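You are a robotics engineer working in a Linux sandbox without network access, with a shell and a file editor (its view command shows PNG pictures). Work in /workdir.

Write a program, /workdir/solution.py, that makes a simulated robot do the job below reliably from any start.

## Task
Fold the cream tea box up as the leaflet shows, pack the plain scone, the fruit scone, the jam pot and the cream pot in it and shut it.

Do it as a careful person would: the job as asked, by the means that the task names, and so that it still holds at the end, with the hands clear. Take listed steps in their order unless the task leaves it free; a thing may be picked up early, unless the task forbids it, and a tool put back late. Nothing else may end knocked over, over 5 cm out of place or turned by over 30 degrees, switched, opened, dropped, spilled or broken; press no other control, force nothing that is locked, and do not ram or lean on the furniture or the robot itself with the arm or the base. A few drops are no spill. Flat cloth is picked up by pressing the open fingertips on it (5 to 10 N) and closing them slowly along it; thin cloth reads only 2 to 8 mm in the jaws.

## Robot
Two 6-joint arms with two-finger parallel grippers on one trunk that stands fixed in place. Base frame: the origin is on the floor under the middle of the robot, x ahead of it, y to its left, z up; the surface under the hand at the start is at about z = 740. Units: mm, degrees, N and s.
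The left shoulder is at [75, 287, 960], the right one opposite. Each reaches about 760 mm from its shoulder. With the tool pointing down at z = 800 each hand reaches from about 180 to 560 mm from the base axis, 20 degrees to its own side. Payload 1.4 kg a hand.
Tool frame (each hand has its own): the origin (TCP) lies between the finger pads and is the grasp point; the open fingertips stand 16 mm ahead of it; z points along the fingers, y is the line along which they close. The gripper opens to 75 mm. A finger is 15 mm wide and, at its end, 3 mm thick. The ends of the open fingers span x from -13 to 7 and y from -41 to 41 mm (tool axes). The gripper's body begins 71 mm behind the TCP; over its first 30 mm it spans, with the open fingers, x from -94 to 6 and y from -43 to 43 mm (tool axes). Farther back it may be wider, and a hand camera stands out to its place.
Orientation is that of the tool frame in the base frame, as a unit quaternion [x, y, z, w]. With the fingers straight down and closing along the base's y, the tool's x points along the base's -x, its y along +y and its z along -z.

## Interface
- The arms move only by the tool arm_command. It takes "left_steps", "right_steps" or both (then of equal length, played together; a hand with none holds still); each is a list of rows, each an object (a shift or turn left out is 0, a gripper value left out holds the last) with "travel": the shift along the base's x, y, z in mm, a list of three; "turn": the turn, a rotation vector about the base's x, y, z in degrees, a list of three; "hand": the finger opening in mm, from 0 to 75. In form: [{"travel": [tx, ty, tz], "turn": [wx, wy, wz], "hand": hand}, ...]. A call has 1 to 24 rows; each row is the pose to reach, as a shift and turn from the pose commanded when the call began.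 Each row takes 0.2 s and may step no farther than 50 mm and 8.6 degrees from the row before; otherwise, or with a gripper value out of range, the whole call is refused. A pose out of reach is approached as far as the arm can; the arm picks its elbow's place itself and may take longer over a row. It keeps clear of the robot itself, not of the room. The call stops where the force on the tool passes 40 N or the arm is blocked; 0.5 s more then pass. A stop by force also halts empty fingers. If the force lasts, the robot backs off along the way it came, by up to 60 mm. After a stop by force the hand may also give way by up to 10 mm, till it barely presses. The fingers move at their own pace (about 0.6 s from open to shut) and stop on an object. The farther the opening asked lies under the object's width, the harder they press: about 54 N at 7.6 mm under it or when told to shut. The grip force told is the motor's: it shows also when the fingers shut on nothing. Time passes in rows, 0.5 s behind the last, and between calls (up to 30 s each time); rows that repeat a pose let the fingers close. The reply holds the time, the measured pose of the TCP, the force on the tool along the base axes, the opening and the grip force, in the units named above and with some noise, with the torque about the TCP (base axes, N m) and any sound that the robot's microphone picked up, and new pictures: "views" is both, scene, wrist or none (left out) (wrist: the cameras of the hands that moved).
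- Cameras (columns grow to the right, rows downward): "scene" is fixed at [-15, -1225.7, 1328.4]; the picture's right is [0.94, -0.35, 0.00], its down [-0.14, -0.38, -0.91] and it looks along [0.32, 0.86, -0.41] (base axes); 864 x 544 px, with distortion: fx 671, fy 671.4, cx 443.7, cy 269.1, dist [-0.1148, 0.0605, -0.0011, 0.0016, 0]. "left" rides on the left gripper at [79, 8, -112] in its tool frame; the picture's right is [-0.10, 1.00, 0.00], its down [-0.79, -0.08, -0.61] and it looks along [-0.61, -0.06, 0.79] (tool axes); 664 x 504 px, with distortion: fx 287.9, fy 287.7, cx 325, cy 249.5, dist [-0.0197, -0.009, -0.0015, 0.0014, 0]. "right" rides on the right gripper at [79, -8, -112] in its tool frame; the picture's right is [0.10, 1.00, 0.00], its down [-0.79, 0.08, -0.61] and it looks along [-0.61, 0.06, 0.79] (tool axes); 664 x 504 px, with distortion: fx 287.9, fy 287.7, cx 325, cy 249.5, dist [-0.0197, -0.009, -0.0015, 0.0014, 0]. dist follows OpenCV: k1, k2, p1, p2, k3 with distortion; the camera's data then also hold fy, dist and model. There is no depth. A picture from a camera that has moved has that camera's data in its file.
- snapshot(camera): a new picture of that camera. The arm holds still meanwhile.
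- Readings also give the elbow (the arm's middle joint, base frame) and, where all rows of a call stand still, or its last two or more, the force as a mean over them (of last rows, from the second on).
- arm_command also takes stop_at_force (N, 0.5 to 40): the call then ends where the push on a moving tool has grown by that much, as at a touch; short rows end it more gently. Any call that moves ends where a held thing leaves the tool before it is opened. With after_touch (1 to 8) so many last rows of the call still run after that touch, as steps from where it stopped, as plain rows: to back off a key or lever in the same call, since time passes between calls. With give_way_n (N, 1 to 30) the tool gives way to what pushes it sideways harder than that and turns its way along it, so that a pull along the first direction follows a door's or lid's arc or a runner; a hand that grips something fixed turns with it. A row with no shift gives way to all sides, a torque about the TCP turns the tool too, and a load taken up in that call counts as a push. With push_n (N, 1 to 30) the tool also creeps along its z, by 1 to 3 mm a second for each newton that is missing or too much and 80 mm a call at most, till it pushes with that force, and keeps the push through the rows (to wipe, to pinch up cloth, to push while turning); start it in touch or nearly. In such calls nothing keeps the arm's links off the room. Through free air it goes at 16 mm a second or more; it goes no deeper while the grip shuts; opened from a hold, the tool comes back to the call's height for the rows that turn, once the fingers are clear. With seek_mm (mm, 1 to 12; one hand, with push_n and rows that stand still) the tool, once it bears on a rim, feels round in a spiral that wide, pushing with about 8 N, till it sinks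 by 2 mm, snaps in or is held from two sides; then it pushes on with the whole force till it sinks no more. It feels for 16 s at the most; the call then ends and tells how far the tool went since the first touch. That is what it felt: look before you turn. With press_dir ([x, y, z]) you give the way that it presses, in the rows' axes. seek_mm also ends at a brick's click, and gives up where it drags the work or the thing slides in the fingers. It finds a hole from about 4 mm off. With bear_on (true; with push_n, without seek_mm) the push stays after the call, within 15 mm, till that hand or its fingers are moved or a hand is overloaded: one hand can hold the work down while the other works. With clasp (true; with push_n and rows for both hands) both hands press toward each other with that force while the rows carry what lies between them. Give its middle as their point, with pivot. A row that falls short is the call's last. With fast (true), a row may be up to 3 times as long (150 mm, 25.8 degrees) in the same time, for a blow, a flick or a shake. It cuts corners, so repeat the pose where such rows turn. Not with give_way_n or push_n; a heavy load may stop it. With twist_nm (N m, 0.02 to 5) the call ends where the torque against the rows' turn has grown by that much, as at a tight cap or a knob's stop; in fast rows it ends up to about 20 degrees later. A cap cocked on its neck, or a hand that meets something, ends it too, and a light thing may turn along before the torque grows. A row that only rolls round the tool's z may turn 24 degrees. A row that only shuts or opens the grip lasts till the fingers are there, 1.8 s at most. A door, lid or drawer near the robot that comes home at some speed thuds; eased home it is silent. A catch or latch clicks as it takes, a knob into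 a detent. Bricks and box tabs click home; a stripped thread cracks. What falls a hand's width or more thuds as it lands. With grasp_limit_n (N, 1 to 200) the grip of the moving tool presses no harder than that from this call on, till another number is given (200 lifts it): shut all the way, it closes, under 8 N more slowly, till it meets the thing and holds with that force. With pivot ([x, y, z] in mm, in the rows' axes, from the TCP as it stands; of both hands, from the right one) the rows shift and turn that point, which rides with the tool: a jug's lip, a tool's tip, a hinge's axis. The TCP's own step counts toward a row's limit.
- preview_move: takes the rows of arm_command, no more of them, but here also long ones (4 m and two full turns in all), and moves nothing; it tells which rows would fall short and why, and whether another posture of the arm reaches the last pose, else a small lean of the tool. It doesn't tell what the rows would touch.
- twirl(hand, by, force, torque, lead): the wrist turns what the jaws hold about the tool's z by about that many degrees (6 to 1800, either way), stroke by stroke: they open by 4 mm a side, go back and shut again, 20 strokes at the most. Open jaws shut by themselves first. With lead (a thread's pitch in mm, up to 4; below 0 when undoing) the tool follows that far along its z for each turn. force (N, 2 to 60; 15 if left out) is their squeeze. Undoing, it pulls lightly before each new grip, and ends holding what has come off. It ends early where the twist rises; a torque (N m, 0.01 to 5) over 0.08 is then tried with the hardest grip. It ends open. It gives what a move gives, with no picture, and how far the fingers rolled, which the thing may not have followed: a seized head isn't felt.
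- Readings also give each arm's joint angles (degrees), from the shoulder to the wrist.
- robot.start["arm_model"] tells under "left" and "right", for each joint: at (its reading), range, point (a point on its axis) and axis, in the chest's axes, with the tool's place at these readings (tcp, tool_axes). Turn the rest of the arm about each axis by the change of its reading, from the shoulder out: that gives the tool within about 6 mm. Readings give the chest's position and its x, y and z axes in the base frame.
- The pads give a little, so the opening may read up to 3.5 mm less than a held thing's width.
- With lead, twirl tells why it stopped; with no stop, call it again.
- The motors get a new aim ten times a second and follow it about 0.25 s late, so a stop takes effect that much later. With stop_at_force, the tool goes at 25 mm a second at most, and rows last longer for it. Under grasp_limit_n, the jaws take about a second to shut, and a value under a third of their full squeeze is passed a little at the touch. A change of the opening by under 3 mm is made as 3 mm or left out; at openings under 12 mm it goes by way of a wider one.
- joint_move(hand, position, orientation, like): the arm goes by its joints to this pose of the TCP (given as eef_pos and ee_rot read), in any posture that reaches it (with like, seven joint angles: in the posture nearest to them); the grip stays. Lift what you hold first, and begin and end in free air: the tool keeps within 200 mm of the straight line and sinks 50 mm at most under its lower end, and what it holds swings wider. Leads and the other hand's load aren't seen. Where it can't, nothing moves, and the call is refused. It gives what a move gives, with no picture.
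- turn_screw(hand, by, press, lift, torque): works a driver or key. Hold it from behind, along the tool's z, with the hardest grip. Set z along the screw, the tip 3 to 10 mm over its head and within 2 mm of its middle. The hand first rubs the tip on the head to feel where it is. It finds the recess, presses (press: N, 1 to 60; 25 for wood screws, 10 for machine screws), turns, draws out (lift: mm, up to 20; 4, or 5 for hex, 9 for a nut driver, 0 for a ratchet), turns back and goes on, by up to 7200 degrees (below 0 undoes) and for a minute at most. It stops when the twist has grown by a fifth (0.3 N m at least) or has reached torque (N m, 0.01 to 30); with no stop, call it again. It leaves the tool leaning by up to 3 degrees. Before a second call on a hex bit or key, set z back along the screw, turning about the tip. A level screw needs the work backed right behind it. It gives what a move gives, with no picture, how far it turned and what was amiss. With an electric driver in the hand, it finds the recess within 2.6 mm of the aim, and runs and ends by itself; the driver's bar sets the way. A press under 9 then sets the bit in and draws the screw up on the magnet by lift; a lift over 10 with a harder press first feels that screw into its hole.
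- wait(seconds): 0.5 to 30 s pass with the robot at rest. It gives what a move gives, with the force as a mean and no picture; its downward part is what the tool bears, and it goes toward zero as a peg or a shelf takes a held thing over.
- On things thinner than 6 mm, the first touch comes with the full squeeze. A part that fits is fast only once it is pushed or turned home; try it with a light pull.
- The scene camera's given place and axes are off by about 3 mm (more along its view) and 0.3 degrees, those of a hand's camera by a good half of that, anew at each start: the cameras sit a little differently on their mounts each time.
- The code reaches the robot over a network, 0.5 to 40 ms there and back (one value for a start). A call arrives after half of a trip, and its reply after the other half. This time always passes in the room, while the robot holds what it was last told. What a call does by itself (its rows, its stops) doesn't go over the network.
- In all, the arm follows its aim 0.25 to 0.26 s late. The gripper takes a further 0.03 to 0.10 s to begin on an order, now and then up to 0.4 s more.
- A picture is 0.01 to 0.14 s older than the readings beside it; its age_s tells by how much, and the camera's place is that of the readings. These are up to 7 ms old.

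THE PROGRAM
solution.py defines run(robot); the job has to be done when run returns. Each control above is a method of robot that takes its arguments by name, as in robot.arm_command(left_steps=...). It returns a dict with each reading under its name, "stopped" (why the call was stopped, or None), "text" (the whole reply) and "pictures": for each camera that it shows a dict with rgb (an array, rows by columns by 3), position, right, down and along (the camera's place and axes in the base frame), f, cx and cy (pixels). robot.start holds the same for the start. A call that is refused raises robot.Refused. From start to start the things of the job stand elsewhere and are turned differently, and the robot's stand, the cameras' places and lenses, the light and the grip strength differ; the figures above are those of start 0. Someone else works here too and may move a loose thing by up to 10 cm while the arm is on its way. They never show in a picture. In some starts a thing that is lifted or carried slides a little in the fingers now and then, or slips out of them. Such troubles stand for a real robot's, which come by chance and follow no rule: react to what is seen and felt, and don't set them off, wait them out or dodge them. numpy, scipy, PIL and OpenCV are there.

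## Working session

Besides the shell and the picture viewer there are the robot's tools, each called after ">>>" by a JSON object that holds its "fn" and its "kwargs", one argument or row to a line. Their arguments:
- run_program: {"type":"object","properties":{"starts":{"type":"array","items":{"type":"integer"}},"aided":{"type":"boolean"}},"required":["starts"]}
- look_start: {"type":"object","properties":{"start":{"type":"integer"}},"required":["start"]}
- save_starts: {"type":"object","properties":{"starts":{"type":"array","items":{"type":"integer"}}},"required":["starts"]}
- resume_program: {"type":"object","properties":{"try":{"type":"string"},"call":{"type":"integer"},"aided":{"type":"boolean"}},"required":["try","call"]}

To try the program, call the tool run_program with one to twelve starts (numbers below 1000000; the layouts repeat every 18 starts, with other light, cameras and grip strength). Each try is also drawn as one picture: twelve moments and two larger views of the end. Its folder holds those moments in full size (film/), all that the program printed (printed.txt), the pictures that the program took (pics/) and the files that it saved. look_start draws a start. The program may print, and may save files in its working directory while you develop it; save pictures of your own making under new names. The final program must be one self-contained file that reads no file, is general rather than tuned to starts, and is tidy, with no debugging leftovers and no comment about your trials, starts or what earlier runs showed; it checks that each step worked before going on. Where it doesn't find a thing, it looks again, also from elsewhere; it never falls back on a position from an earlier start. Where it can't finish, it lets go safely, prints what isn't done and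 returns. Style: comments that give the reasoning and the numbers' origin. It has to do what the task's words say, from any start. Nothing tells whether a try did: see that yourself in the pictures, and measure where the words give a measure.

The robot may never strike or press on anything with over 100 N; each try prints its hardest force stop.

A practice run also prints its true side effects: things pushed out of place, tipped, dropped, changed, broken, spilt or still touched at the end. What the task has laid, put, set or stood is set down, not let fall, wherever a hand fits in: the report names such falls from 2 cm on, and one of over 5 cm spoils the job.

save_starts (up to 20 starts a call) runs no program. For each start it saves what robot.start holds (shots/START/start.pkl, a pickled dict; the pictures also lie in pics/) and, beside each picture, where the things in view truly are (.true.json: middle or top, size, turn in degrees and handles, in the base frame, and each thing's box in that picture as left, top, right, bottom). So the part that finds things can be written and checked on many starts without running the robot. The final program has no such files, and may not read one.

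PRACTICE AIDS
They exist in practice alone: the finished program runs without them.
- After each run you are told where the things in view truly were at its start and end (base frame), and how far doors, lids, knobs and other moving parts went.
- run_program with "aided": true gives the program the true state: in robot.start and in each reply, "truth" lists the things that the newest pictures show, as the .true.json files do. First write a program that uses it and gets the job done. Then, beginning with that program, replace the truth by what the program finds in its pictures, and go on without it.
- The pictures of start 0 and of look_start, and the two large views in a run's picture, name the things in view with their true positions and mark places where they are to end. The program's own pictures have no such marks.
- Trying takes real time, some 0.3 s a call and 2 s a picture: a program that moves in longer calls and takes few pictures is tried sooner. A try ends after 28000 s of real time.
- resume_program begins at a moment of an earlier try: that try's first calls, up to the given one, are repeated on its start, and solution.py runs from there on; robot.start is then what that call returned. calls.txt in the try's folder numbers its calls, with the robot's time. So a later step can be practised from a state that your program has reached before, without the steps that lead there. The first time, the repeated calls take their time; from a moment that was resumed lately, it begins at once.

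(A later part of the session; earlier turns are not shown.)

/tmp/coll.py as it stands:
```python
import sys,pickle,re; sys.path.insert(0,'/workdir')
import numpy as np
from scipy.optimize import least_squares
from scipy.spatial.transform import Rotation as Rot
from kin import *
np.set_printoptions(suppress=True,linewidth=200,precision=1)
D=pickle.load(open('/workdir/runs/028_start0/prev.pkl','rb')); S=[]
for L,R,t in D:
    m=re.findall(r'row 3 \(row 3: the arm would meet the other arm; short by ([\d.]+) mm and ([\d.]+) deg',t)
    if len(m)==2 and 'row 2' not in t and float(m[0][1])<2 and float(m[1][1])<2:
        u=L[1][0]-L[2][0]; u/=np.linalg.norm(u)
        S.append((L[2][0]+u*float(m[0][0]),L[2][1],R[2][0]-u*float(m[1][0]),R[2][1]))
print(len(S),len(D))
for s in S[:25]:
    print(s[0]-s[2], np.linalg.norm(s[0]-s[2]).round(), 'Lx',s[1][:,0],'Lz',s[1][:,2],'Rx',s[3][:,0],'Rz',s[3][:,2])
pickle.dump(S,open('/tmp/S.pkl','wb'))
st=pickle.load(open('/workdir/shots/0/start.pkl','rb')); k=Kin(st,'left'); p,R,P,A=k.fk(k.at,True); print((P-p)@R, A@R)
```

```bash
        for _ in range(4):
            if self.strain(self.box, outline, held, finger, 7) < self.strain(goal, outline, held, finger, 7) + 3:
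                return
            self.slide(goal)
            self.inspect()

    def slide(self, goal):
        """Draw the box to a pose with the shut fingers of both hands pressed on its base and its lid."""
        spots = {'left': vec(-10, 40, CARD), 'right': vec(-10, -205, CARD)}
        R = {h: stance(h, X, 0, 15) for h in HANDS}

        def on(box, h):
            return Pose(box.at(spots[h]) - R[h] @ corner(R[h]), R[h], 0)

        self.approach({h: on(self.box, h).shifted(25 * Z) for h in HANDS})
        paths = {}
        for h, arm in self.arms.items():
            # The card slides under two thirds of the pressing force, and the fingers creep on it meanwhile.
            here, there, point = on(self.box, h), on(goal, h), corner(R[h])
            way = there.p - here.p
            force = 4 * way / max(10, np.linalg.norm(way)) - 5 * Z
            paths[h] = [here, arm.pushing(here, -5 * Z, point), arm.pushing(there.shifted(way / 8), force, point)]
        self.move(paths, step=9, rest=2)
        self.move({h: arm.pose for h, arm in self.arms.items()})
        self.rise(*HANDS)
        self.sight.release(goal)


class Folder(Worker):
    """The moves that fold the card. A crease yields at about 195 N mm and springs back to 0.6 of its widest angle."""

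    def over(self, hand, spot, lean=31):
        """The pose from which the shut fingers come down to hold a spot of flat card."""
        R = stance(hand, X, 0, lean)
        return self.place(hand, vec(*spot, CARD)[:3] + 27 * Z, R, corner(R), 0)

    def hold(self, hand, spot, lean=31, force=28):
        """Press the card down, with the force set by the reading, well short of the arm's stop at 40 N."""
        R = stance(hand, X, 0, lean)
        spot, point, asked = vec(*spot, CARD)[:3], corner(R), force - 12
        on = self.place(hand, spot, R, point)
        self.move({hand: [on, self.place(hand, spot, R, point, force=-asked * Z)]}, rest=1)
        asked += force - self.arms[hand].force[2]
        self.move({hand: self.place(hand, spot, R, point, force=-asked * Z)})
        self.lift_off = {hand: [on, on.shifted(12 * Z)]}

    def let_go(self, **options):
        self.move(self.lift_off, **options)
        self.rise(*HANDS)

    def touch(self, hand, pose, force=7):
        """Lower a hand to a pose on the table; gives the height to add for that force. Past the table's edge: -5."""
        arm = self.arms[hand]
        self.move({hand: pose.shifted(9 * Z)}, rest=2)
        free = arm.force[2]
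        for z in np.arange(0, -9, -2.5):
            self.move({hand: pose.shifted(z * Z)}, step=5, rest=2)
            if arm.force[2] - free > 4:
                return z + (arm.force[2] - free - force) / 1.6
        return -5

    def peel(self):
        """Start the far side's crease. Nothing can get under flat card, and a pad that bears on an edge lifts only
        2 or 3 N before it slips. So the far side is held down and the near edge lifted: a lever of 211 mm."""
        hand, held, edge, length, width, push = 'right', (104, 55), vec(-127, -20, 0), 211, 45, 5.5

        def at(angle, tilt, force=push, z=5, off=0):
            R, (c, s) = stance(hand, -X, tilt, 25, 22), cos_sin(angle)
            along, normal = Z * s - X * c, Z * c + X * s
            return self.place(hand, edge + X * length + along * (length + off) + Z * (floor + z), R,
                              corner(R, -X, width), width, normal * min(1.3, angle / 8, force) - along * force)

        floor = 0
        self.lay(held, (-132, -20))
        self.approach({'left': self.over('left', held), hand: at(0, 9, 0, 30, 6)})
        self.hold('left', held)
        floor = self.touch(hand, at(0, 9, 0, 0, 6))
        # The first pass, with the edge on the very tip, holds to about 33 degrees. It leaves the edge a little
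        # in the air, so that the second gets further under it.
        for end, tilt in ((27, 9), (44, 15)):
            self.move({hand: [at(0, tilt, 0, 15, 8), at(0, tilt, 0, 0, 6)]})
            self.move({hand: [at(0, tilt, push * k, 0) for k in (0, 0.5, 1)]}, rest=1)
            # The tip sticks to the table short of the edge until it is nearly unloaded, so the start is slow.
            self.move({hand: at(0, tilt, z=12)}, step=1.5)
            self.move({hand: [at(a, tilt) for a in np.linspace(5, end, 6)]}, step=9)
            self.wait(3)
            self.move({hand: [at(0.7 * end, tilt), at(0.45 * end, tilt, push / 2), at(0.25 * end, tilt, 0, off=18)]},
                      step=18)
        self.let_go(step=4)

    def sweep(self, hand, held, hinge, out, length, start, end, press=0, lean=33, width=60, away=31, inset=12):
        """Fold a panel whose edge stands off the table: a pad bears on the edge and pushes it up and over."""
        other, stiff, hinge = OTHER[hand], 195 / length, vec(*hinge, CARD / 2)
        R = stance(hand, out, 10, lean)
        point = corner(R, out, width)
        r = length - inset
        depth = np.clip(length * cos_sin(start)[1] - 2, 5, inset)     # of the fingertip under the edge

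        def at(angle, share=1.0, off=0):
            c, s = cos_sin(angle)
            along, normal = out * c + Z * s, Z * c - out * s
            if angle < 90:
                spot = hinge + out * (length * c + CARD / 2 * s) + Z * min(length * s - depth, r)
                force = stiff * (Z * np.clip((1 - 1.3 * s) / c, 0, 1) - out * np.interp(angle, (50, 90), (1.3, 1)))
            else:
                spot = hinge + r * along - normal * CARD / 2
                force = normal * (stiff * np.interp(angle, (90, 120), (1, length / r)) +
                                  np.interp(angle, (132, 143), (0, press)))
            # A crease that has been folded before is soft until it is back where it was then.
            soft = np.clip((angle - start + 10) / (0.67 * start), 0.3, 1) if start > 35 else 1
            return self.place(hand, spot + off * out, R, point, force=force * share * soft)

        self.lay(held, (hinge + out * (length * cos_sin(start)[0] + 5))[:2])
        self.approach({other: self.over(other, held, away), hand: at(start, 0, 9).shifted(30 * Z).opened(width)})
        self.hold(other, held, away)
        self.move({hand: [at(start, 0, 9), at(start, 0), at(start + 2)]}, step=8)
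        self.move({hand: [at(a) for a in np.linspace(start + 10, end, 10)]}, step=6)
        self.wait(10)       # the crease takes its set in this time
        self.move({hand: [at(end * 0.85, 0.6), at(end * 0.7, 0.3), at(end * 0.55, 0, 12)]})
        self.let_go()

    def tip(self, hand, side, y, held, hinge, out, end, follow=1.0, lean=30):
        """Start a crease: the other hand holds the panel flat while this one takes a side wall and tips the box up."""
        other, R = OTHER[hand], stance(hand, X, 0, lean)

        def at(angle, off=0):
            spot = vec(*hinge, CARD / 2) + turn(np.cross(Z, out), angle) @ (vec(side * 85.5, y, 17) - (*hinge, CARD / 2))
            return self.place(hand, spot - off * R[:, 2], turn(np.cross(Z, out), angle * follow) @ R, corner(R))

        self.lay(held)
        self.approach({other: self.over(other, held), hand: at(0, 45).opened(44)})
        self.move({hand: at(0)}, rest=1)
        self.grip(hand, 0, 30)
        self.hold(other, held, force=24)
        self.move({hand: [at(a) for a in np.linspace(0, end, 7)[1:]]}, step=10)
        self.wait(4)
        self.move({hand: [at(0.75 * end), at(0.45 * end)]})
        self.move({hand: [at(0.35 * end), at(0.2 * end), at(0)],
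                   other: self.lift_off[other] + [self.lift_off[other][-1].shifted(15 * Z)]})
        self.grip(hand, 44)
        self.move({hand: at(0, 40)}, step=20)
        self.rise(*HANDS)

    def ears(self, hand, sides, end):
        """Turn the ears at this hand's end of the box in, with the shut fingers for a peg."""
        other, way, radius = OTHER[hand], SIGN[hand], 38

        def at(side, angle, share=1.0, off=0):
            c, s = cos_sin(angle)
            along, normal = way * Y * c - side * X * s, -way * Y * s - side * X * c
            # Pushed high up, the side wall would lean in and jam the ear on the card under it: the tip leads, low down.
            R = stance(hand, X * side, np.interp(angle, (-45, 0, 35, 80, 130), (5, 17, 17, 0, -10)), 31)
            # The fingers' slanting edge meets the ear's top 16 mm ahead of their lowest corner.
            spot = vec(side * 85.5, way * (90.6 + min(9 * s, 25 * s)), 9) + radius * along - (CARD / 2 + 5 + off) * normal
            # An ear's short crease yields at 70 N mm.
            return self.place(hand, spot, R, corner(R), 0, normal * share * np.interp(angle, (-30, 10), (0, 70 / radius)))

        held = (0, -50 * way)
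        self.lay(held, (120, 90 * way))
        self.approach({other: self.over(other, held), hand: at(sides[0], -45, 0, 9).shifted(50 * Z)})
        self.hold(other, held, force=24)
        for side in sides:
            beside, back = at(side, -45, 0, 9), at(side, 80, 0, 5)
            self.move({hand: [beside.shifted(43 * Z), beside]}, step=25)
            self.move({hand: [at(side, a) for a in (*range(-30, 131, 20), end)]}, step=9)
            self.wait(8)
            self.move({hand: [at(side, 130, 0.6), at(side, 100, 0.2), back, back.shifted(40 * Z)]})
        self.let_go()

    def nudge(self, side, inward):
        """Push a side wall upright. Its crease holds it anywhere within 5 degrees of where it would spring to."""
        R = stance('left', X, 0, 31)

        def path(*spots):
            return [self.place('left', vec(side * x, 65, z), R, corner(R), 0) for x, z in spots]

        self.approach({'right': self.over('right', (0, -50)), 'left': path((116, 60))})
        self.hold('right', (0, -50), force=24)
        self.move({'left': path((116, 22), (84 - inward, 22))}, step=14, rest=1)
        self.move({'left': path((110, 22), (110, 60))}, step=14)
        self.let_go()

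    def roll(self, start):
        """Raise the front wall and roll the inner wall over and down: the inner finger leads the inner wall round,
        while the outer one comes to stand behind the front wall, so that shutting the jaws drives the tabs home."""
        hand, held, reach = 'left', (0, -55), 27

        def ray(angle):
            return vec(0, *cos_sin(angle))

        def pose(spot, tilt, width, force):
            return self.place(hand, spot, stance(hand, Y, tilt), vec(0, -width / 2 - 1.5, TIP[2]), width, force)

        def raising(angle, share=1.0, off=0):
            tilt = np.interp(angle, (30, 90), (35, 25))
            edge = vec(0, 89 + off, CARD / 2) + 89.4 * ray(angle)
            # The finger's back, which tapers by 10 degrees, bears on the edge 12 mm above the tip.
            return pose(edge - 12 * ray(100 - tilt) + 2.8 * ray(10 - tilt), tilt, np.interp(angle, (50, 90), (0, 50)),
                        ray(190 - tilt) * np.interp(angle, (20, 60), (5, 3)) * share)

        def rolling(angle):
            tilt = np.interp(angle, (60, 90, 135), (25, 20, 8))
            crease = vec(0, 89, 44.3) + 6.7 * ray(90 + min(90, 0.8 * angle))
            spot = crease + reach * ray(90 + angle) + 2.8 * ray(angle)
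            # The outer finger passes the top of the front wall 10 mm off, then closes in on it.
            behind = np.interp(angle, (90, 118), (101, 92))
            width = min(50, (behind - spot[1]) / cos_sin(tilt)[0] - 1.5) if angle > 60 else 50
            return pose(spot, tilt, width, -ray(angle) * 195 / reach * (1, angle < 90, 1))

        self.lay(held, (0, 188))
        self.approach({'right': self.over('right', held), hand: raising(start, 0, 14).shifted(35 * Z)})
        self.hold('right', held)
        self.move({hand: [raising(start, 0, 14), raising(start, 0)]}, step=8)
        self.move({hand: [raising(a) for a in np.linspace(start, 50, 4)]}, step=8)
        self.move({hand: [raising(a) for a in np.linspace(62, 90, 6)]}, step=8)
        self.move({hand: [rolling(a) for a in range(0, 91, 15)]}, step=5)
        # The jaws answer sooner than the arm, so each opening is given one row late.
        self.move({hand: [rolling(min(a, 135)).opened(rolling(a - 7.5).w) for a in np.arange(97.5, 143, 7.5)]})
        self.clinch()

    def clinch(self):
        """With the left jaws astride the rolled wall, pinch its foot so that the tabs scrape along to their slots."""
        def astride(y, z, width=None):
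            return self.place('left', vec(0, y, z), DOWN, width=width)

        # The tabs are longer than the wall is high: the inner wall swings in a little raised, then is drawn down.
        self.move({'left': [astride(79, 18, 29), astride(79, 9, 29)]}, step=4, rest=1)
        self.move({'left': astride(82, 9, 22)})
        self.grip('left', 0, 30)
        self.grip('left', 0)
        self.move({'left': astride(85.6, 5)})
        self.move({'left': astride(85.6, 12)})
        self.grip('left', 50)
        self.let_go()

    def latch(self, x, force):
        """Press the top of the rolled wall down; the tabs click as they enter the slots."""
        spot = (x, 84.5, 45.7)
        self.approach({'left': self.over('left', spot, 0)})
        self.hold('left', spot, 0, force)
        self.wait(1)
        self.let_go()
E
cat > src/d_job.py <<'E'


# ---------------------------------------------------------------- the job

class Job(Folder):
    """The leaflet's steps. Each is checked by sight or by sound, and repeated until it holds."""

    def work(self, what, done, act, *creases, tries=4):
        """Repeat act(attempt) until done(). The act gives the angles it should leave, as a start for the look."""
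        for attempt in range(tries):
            if done():
                return
            try:
                self.angles.update(act(attempt) or {})
            except (Trouble, self.robot.Refused) as trouble:
                print(f'{what}: {trouble}')
                self.retreat()
            self.inspect(*creases)
        if not done():
            raise Trouble(f'could not {what}')

    def fold_sides(self):
        for s, hand in ((1, 'left'), (-1, 'right')):
            name = SIDES[s] + ' side'

            def act(attempt):
                start = self.angles[name]
                if start > 7:
                    # Past 136 degrees the ears meet the card and bend back, which takes 4.5 N more.
                    self.sweep(hand, (0, -55 * s), (84 * s, 60 * s), s * X, 43, start, 146 + 3 * (start > 70), 4.5)
                    return {name: 86}
                if s > 0:
                    self.peel()
                else:
                    self.tip('left', 1, 45, (-104, -50), (-84, 0), -X, 46)
                return {name: 15}

            self.work(f'raise the {name}', lambda: self.angles[name] > 82, act,
                      name, SIDES[s] + ' front ear', SIDES[s] + ' back ear', tries=7)

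    def fold_ears(self, hand, end, order, angle):
        names = {s: f'{SIDES[s]} {end} ear' for s in order}

        def out():
            return [s for s in order if self.angles[names[s]] < 76]

        def act(attempt):
            sides = out()
            self.ears(hand, sides, angle + 4 * attempt)
            return {names[s]: 92 for s in sides}

        self.work(f'turn the {end} ears in', lambda: not out(), act, *names.values(), tries=3)

    def fold_front(self):
        if self.clicks >= 2:
            return
        self.fold_ears('left', 'front', (-1, 1), 142)

        def start(attempt):
            self.tip('right', -1, -62, (5, 112), (0, 89), Y, 33 + 4 * attempt, lean=34)
            return {'front wall': 13}

        def roll(attempt):
            self.roll(self.angles['front wall'])
            return {'front wall': 89, 'wall top': 80, 'inner wall': 95}

        self.work('start the front wall', lambda: self.angles['front wall'] > 8, start, 'front wall')
        # A side that leans out lifts the tip of its ear into the way of the inner wall.
        for s, side in SIDES.items():
            with contextlib.suppress(Trouble):
                self.work(f'set the {side} side upright', lambda: self.angles[side + ' side'] > 85.5 or self.angles['front wall'] > 75,
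                          lambda attempt: self.nudge(s, 3 * attempt), side + ' side', tries=2)
        self.work('roll the front wall', lambda: self.angles['front wall'] > 75, roll, 'front wall', tries=2)
        self.work('latch the front wall', lambda: self.clicks >= 2,
                  lambda attempt: self.latch((0, 40, -40)[attempt], 24 + 2 * attempt), tries=3)
        self.angles.update({'wall top': 88, 'inner wall': 91})

    def fold_back_ears(self):
        self.fold_ears('right', 'back', (1, -1), 146)

    def fold_wings(self):
        for s in (-1, 1):
            name = SIDES[s] + ' wing'

            def act(attempt):
                start = self.angles[name]
                if start > 7:
                    self.sweep('right', (-30 * s, -178), (79.5 * s, -268), s * X, 33.5, start, 144 + 3 * (start > 70),
                               width=34, away=42, inset=8)
                    return {name: 87}
                self.tip('left', -s, 15, (98 * s, -230), (84 * s, 0), s * X, 43, follow=0.85 if s > 0 else 1)
                return {name: 15}

            self.work(f'fold the {name}', lambda: self.angles[name] > 84, act, name, tries=6)

    def fold_flap(self):
        def act(attempt):
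            start = self.angles['flap']
            if start > 7:
                self.sweep('right', (0, -175), (0, -300.2), -Y, 34, start, 94 + 8 * (start > 35),
                           lean=5, width=34, away=42, inset=8)
                return {'flap': 58}
            self.tip('left', -1, -30, (0, -318), (0, -300.2), -Y, 38, follow=0.3)
            return {'flap': 13}

        self.work('fold the flap', lambda: self.angles['flap'] > 48, act, 'flap', tries=6)
E
sed -i '1s/^/import contextlib\n/' src/a_core.py
cat > dv.py <<'E'
# development wrapper: logging, comparison with the truth, checkpoints for resume
import sys,pickle,glob,os,copy,time,traceback
for _f in sorted(glob.glob('/workdir/src/*.py')): exec(compile(open(_f).read().replace('\ndef run(','\ndef real_run('),_f,'exec'))
np.set_printoptions(suppress=True,linewidth=200,precision=1)
SHORT={'right side':'RS','left side':'LS','right front ear':'RFE','left front ear':'LFE','right back ear':'RBE','left back ear':'LBE','front wall':'FW','wall top':'WT','inner wall':'IW','back wall':'BW','lid':'LID','lid flap':'FL','right lid wing':'RW','left lid wing':'LW'}
MINE={v:k.replace('right','near').replace('left','far').replace('lid ','') for k,v in SHORT.items()}
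class Spy:
    "wraps the robot, keeps the truth"
    def __init__(s,robot):
        s.r=robot; s.start=dict(robot.start); s.Refused=robot.Refused; s.T={}; s.n=0; s.fresh=set(); s.see(s.start); s.last=s.start
        if 'arm_model' not in s.start: s.start['arm_model']=pickle.load(open('/workdir/shots/0/start.pkl','rb'))['arm_model']
    def see(s,r):
        if r.get('truth') is not None and 'clock' in r:
            s.fresh={t['name'] for t in r['truth']}; s.T.update({t['name']:t for t in r['truth']}); s.derive()
        s.clock=r.get('clock',getattr(s,'clock',0))
    def derive(s):
        N='cream tea box '; s.extra=set()
        if N[:-1] not in s.fresh: return
        loc=lambda n,k:s.pose().local(s.T[N+n][k])[1:]-(0,1.3)
        put=lambda n,a:(s.T.setdefault(N+n,{'axis':[-1,0,0]}).update(now=a),s.extra.add(N+n))
        hinge=None
        if N+'lid' in s.fresh: hinge=loc('lid','pivot')
        elif N+'lid flap' in s.fresh:
            v=loc('lid flap','pivot')-(-89,0); L=np.linalg.norm(v)
            lid=np.degrees(np.arccos(np.clip((L*L-43.2**2-168**2)/2/43.2/168,-1,1)))
            if N+'back wall' not in s.fresh: put('back wall',np.degrees(np.arctan2(v[1],-v[0])-np.arcsin(168*np.sin(np.radians(lid))/L))%360)
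            put('lid',lid)
        if hinge is not None and N+'back wall' not in s.fresh: put('back wall',np.degrees(np.arctan2(hinge[1],-89-hinge[0])))
    extra=()
    def __getattr__(s,k):
        def f(**kw):
            r=getattr(s.r,k)(**kw); s.n+=1; s.see(r)
            if 'left_eef_pos' in r: s.last=r
            ex=[l for l in r['text'].split('\n') if l and not l.startswith(('left_','right_','chest','clock','every row','left joints','right joints','pic'))]
            if ex and k!='snapshot': print('   !',s.n,k,str(ex)[:200])
            return r
        return f
    def pose(s):
        b=s.T['cream tea box']; c=b['centre']; yaw=b['yaw']%360-180
        for n,sg in (('cream tea box back wall',-1),('cream tea box front wall',1)):
            if n in s.fresh:
                a=s.T[n]['axis']; yaw=np.clip(np.degrees(np.arctan2(sg*a[1],sg*a[0])),yaw-.5,yaw+.5)
        return Pose((c[0],c[1],740),turn(Z,yaw))
    def angles(s):
        out={}
        for k,v in SHORT.items():
            k='cream tea box '+k
            if k in s.T: out[v]=(s.T[k]['now'],'' if k in s.fresh else '~' if k in s.extra else '?')
        return out
class Dev(Job):
    SAVE=('sight','room','clicks','gauge','notes')
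    def __init__(s,robot,state=None):
        Job.__init__(s,Spy(robot)); s.spy=s.robot; s.mock=type(robot).__name__=='Mock'; s.gauge=None; s.shown={}; s.notes={}; s.log=[]; s.dir=os.getcwd()
        if s.mock:
            for a in s.arms.values(): a.fault[:]=0
        if state:
            d=[pickle.load(open(f,'rb')) for f in glob.glob(f'/workdir/runs/{state}/ck_*.pkl')]; d=min(d,key=lambda d:abs(d['clock']-s.spy.clock)); print('resumed',d['tag'],d['clock'],s.spy.clock)
            g=s.sight; g.faults[:]=d['faults']; g.doubt=d['doubt']; g.levers=d['levers']; g.box=g.kept=Pose(*d['box']); s.angles.update(d['angles'])
            s.room=Room.__new__(Room); s.room.__dict__.update(d['room']); s.clicks=d['clicks']; s.gauge=d['gauge'] and Pose(*d['gauge']); s.spy.T={**d['T'],**s.spy.T}; s.spy.n=d['n']; s.notes=d['notes']
            s.__dict__.update(d.get('more',{}))
            for h,a in s.arms.items():
                new=Arm(d['start'],h); a.__dict__.update({k:v for k,v in new.__dict__.items() if k in('home','range','points','axes','tool')}); a.command=Pose(*d['cmd'][h])
            s.spy.start.update(d['start'])
    def state(s):
        g=s.sight; P=lambda p:p and (p.p,p.R)
        return dict(clock=s.spy.clock,n=s.spy.n,faults=g.faults.copy(),doubt=g.doubt.copy(),levers=g.levers,box=P(g.kept),angles=dict(s.angles),room=s.room and s.room.__dict__,clicks=s.clicks,gauge=P(s.gauge),T=copy.deepcopy(s.spy.T),notes=s.notes,
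                    cmd={h:P(a.command) for h,a in s.arms.items()},start={k:v for k,v in s.spy.start.items() if k not in('pictures','truth')},more={k:getattr(s,k) for k in('packed','seen') if hasattr(s,k)})
    def checkpoint(s,tag):
        if not s.mock: pickle.dump(dict(s.state(),tag=tag),open(f'ck_{s.spy.n:04d}.pkl','wb'))
    def true_box(s):
        t=s.spy.pose(); return Pose(s.gauge.at(t.p),s.gauge.R@t.R)
    def report(s,full=False):
        out=f'box{s.box.p[:2]} {s.box.yaw:.1f}'; T=s.spy.angles()
        if 'cream tea box' in s.spy.T and not s.mock:
            if s.gauge is None: t=s.spy.pose(); R=s.box.R@t.R.T; s.gauge=Pose(s.box.p-R@t.p,R)
            t=s.true_box(); out+=f' err{t.local(s.box.p)[:2]} {s.box.yaw-t.yaw:.1f}'
        for k,n in MINE.items():
            a=s.angles[n]; t,q=T.get(k,(a,'?')); old=s.shown.get(k,(0,0))
            if abs(a-old[0])>2.5 or abs(t-old[1])>2.5 or (abs(a-t)>4 and q!='?') or (full and abs(a)>2): out+=f' {k}={a:.0f}/{t:.0f}{q}'; s.shown[k]=(a,t)
        return out
    def say(s,tag,*hands,point=TIP):
        print(s.spy.n,f'{s.spy.clock:.0f}s',tag,*[f"{h[0].upper()}{s.box.local(s.arms[h].pose.at(point))} F{s.arms[h].force@s.box.R} w{s.arms[h].width}" for h in hands],
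              ' '.join(f'{k}={t:.0f}{q}' for k,(t,q) in s.spy.angles().items() if k in s.watch),('tb'+str(s.box.local(s.true_box().p)[:2])) if s.gauge else '')
    watch=()
    def shot(s,*cams):
        for c in cams: s.robot.snapshot(camera=c)
    def views(s,cameras=HANDS):
        pics={c:s.robot.snapshot(camera=c)['pictures'][c] for c in cameras}
        s.entry=dict(s.state(),room=None,pics={c:dict(p,rgb=cv2.imencode('.png',np.asarray(p['rgb']))[1]) for c,p in pics.items()},reply={k:v for k,v in s.spy.last.items() if k not in('pictures','truth')},truth=s.spy.angles(),creases=(),caller=sys._getframe(2).f_code.co_name)
        s.entry['n']=s.spy.n; pickle.dump(s.entry,open(f'look_{s.spy.n:04d}.pkl','wb'))
        return [s.sight.view(c,p) for c,p in pics.items()]
    def survey(s):
        if s.mock:
            s.sight.release(s.spy.pose()); s.room=Room.__new__(Room); s.room.edge=0; s.room.free=np.full((10,10),99.); return
        if s.room: return
        Job.survey(s); print(s.spy.n,'survey',s.report(),'edge',s.room.edge,*[a.fault[16:19] for a in s.arms.values()]); s.checkpoint('survey')
    def look(s,*creases,cameras=HANDS):
        if s.mock: return True
        t=time.time(); views=s.views(cameras); s.entry.update(creases=creases,caller=sys._getframe(1).f_code.co_name); pickle.dump(s.entry,open(f'look_{s.spy.n:04d}.pkl','wb'))
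        ok=s.sight.update(views,creases); sh=copy.deepcopy(s.sight).fit(copy.deepcopy(views),(2,),learn=False)
        print(s.spy.n,f'{s.spy.clock:.0f}s','  ',s.entry['caller'],'' if ok else 'FAILED',np.round(np.array(sh)*100).astype(int),s.report())
        if s.trust:
            for k,(t,q) in s.spy.angles().items():
                if q!='?' and abs(s.angles[MINE[k]]-t)>s.trust: print('   OVERRIDE',k); s.angles[MINE[k]]=t
        return ok
    trust=0
    def inspect(s,*c): Job.inspect(s,*c); s.checkpoint('inspect')
    def touch(s,*a): z=Job.touch(s,*a); print('   floor',round(z,1)); return z
    def lay(s,*a,**k):
        if not s.mock: Job.lay(s,*a,**k)
    def place(s,hand,spot,R,point=TIP,width=None,force=None):
        p=Job.place(s,hand,spot,R,point,width,force)
        if force is not None: p.nominal=(s.box.tool(spot,R,point,width),s.box.R@force)
        return p
    def move(s,goals,**kw):
        if s.mock:
            for h,g in goals.items():
                g=g[-1] if isinstance(g,list) else g; n=getattr(g,'nominal',None)
                s.spy.r.actual[h]=n and (s.arms[h].as_read(n[0]),-n[1]+3*Z)
        return Job.move(s,goals,**kw)
    def wait(s,seconds):
        Job.wait(s,seconds)
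        if seconds>=3 and not s.mock:
            T=s.spy.angles(); print('      held',*[f'{k}={t:.0f}{q}' for k,(t,q) in T.items() if abs(t-s.angles[MINE[k]])>6 and q!='?'],'F',*[a.force@s.box.R for a in s.arms.values()])
def _logged(name):
    f=getattr(Job,name)
    def g(s,*a,**k):
        print(s.spy.n,f'{s.spy.clock:.0f}s',name.upper(),*[np.round(x.p[:2]) if isinstance(x,Pose) else round(x) if isinstance(x,float) else x for x in a if not isinstance(x,(tuple,np.ndarray))])
        r=f(s,*a,**k)
        if name=='latch' and s.mock: s.clicks=2
        return r
    setattr(Dev,name,g)
for _n in ('slide','peel','sweep','tip','ears','nudge','roll','latch','lift_lid','raise_lid','shut_lid','carry'):
    if hasattr(Job,_n): _logged(_n)
E
cat > solution.py <<'E'
def run(robot):
    exec(open('/workdir/dv.py').read(),globals())
    d=Dev(robot); d.trust=8
    try:
        d.survey()
        if d.mock: d.slide(Pose((397,26,740),np.eye(3))) if os.environ.get('SLIDE') else None
        if not os.environ.get('SLIDE'): d.fold_sides(); d.fold_front(); d.fold_back_ears(); d.fold_wings(); d.fold_flap()
    except Exception: traceback.print_exc(file=sys.stdout)
E
time python3 mock.py 397 26 0 | tail -30
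```

```text
0 0s PEEL
   floor -5
25 50s SWEEP left 43 15 146 4
37 83s TIP left 1 45 46
52 110s SWEEP right 43 15 146 4
64 142s EARS left [-1, 1] 142
80 190s TIP right -1 -62 33
95 216s ROLL 13
115 247s LATCH 0 24
124 259s EARS right [1, -1] 146
140 306s TIP left 1 15 43
155 333s SWEEP right 34 15 144
167 365s TIP left -1 15 43
   ! 174 arm_command ['MOCK row 18 apart/trunk/margin [159. 227.  -2.] at left[378.  43. 882.] right[ 473. -222.  736.]']
182 392s SWEEP right 34 15 144
194 425s TIP left -1 -30 38
209 453s SWEEP right 34 13 94
worst [ 2. 39. -2.] time 484.3999999999998
real	0m20.110s
user	0m19.802s
sys	0m0.200s
```

```bash
cd /workdir; ls; wc -l src/*.py dv.py mock.py
```

```text
__pycache__
coll.py
dev.py
dev2.py
dv.py
kin.py
mock.py
ops.py
pics
runs
sheet.py
shots
solution.py
src
start0
vd.py
vis.py
  296 src/a_core.py
  389 src/b_sight.py
  365 src/c_fold.py
  106 src/d_job.py
  134 dv.py
   48 mock.py
 1338 total
```

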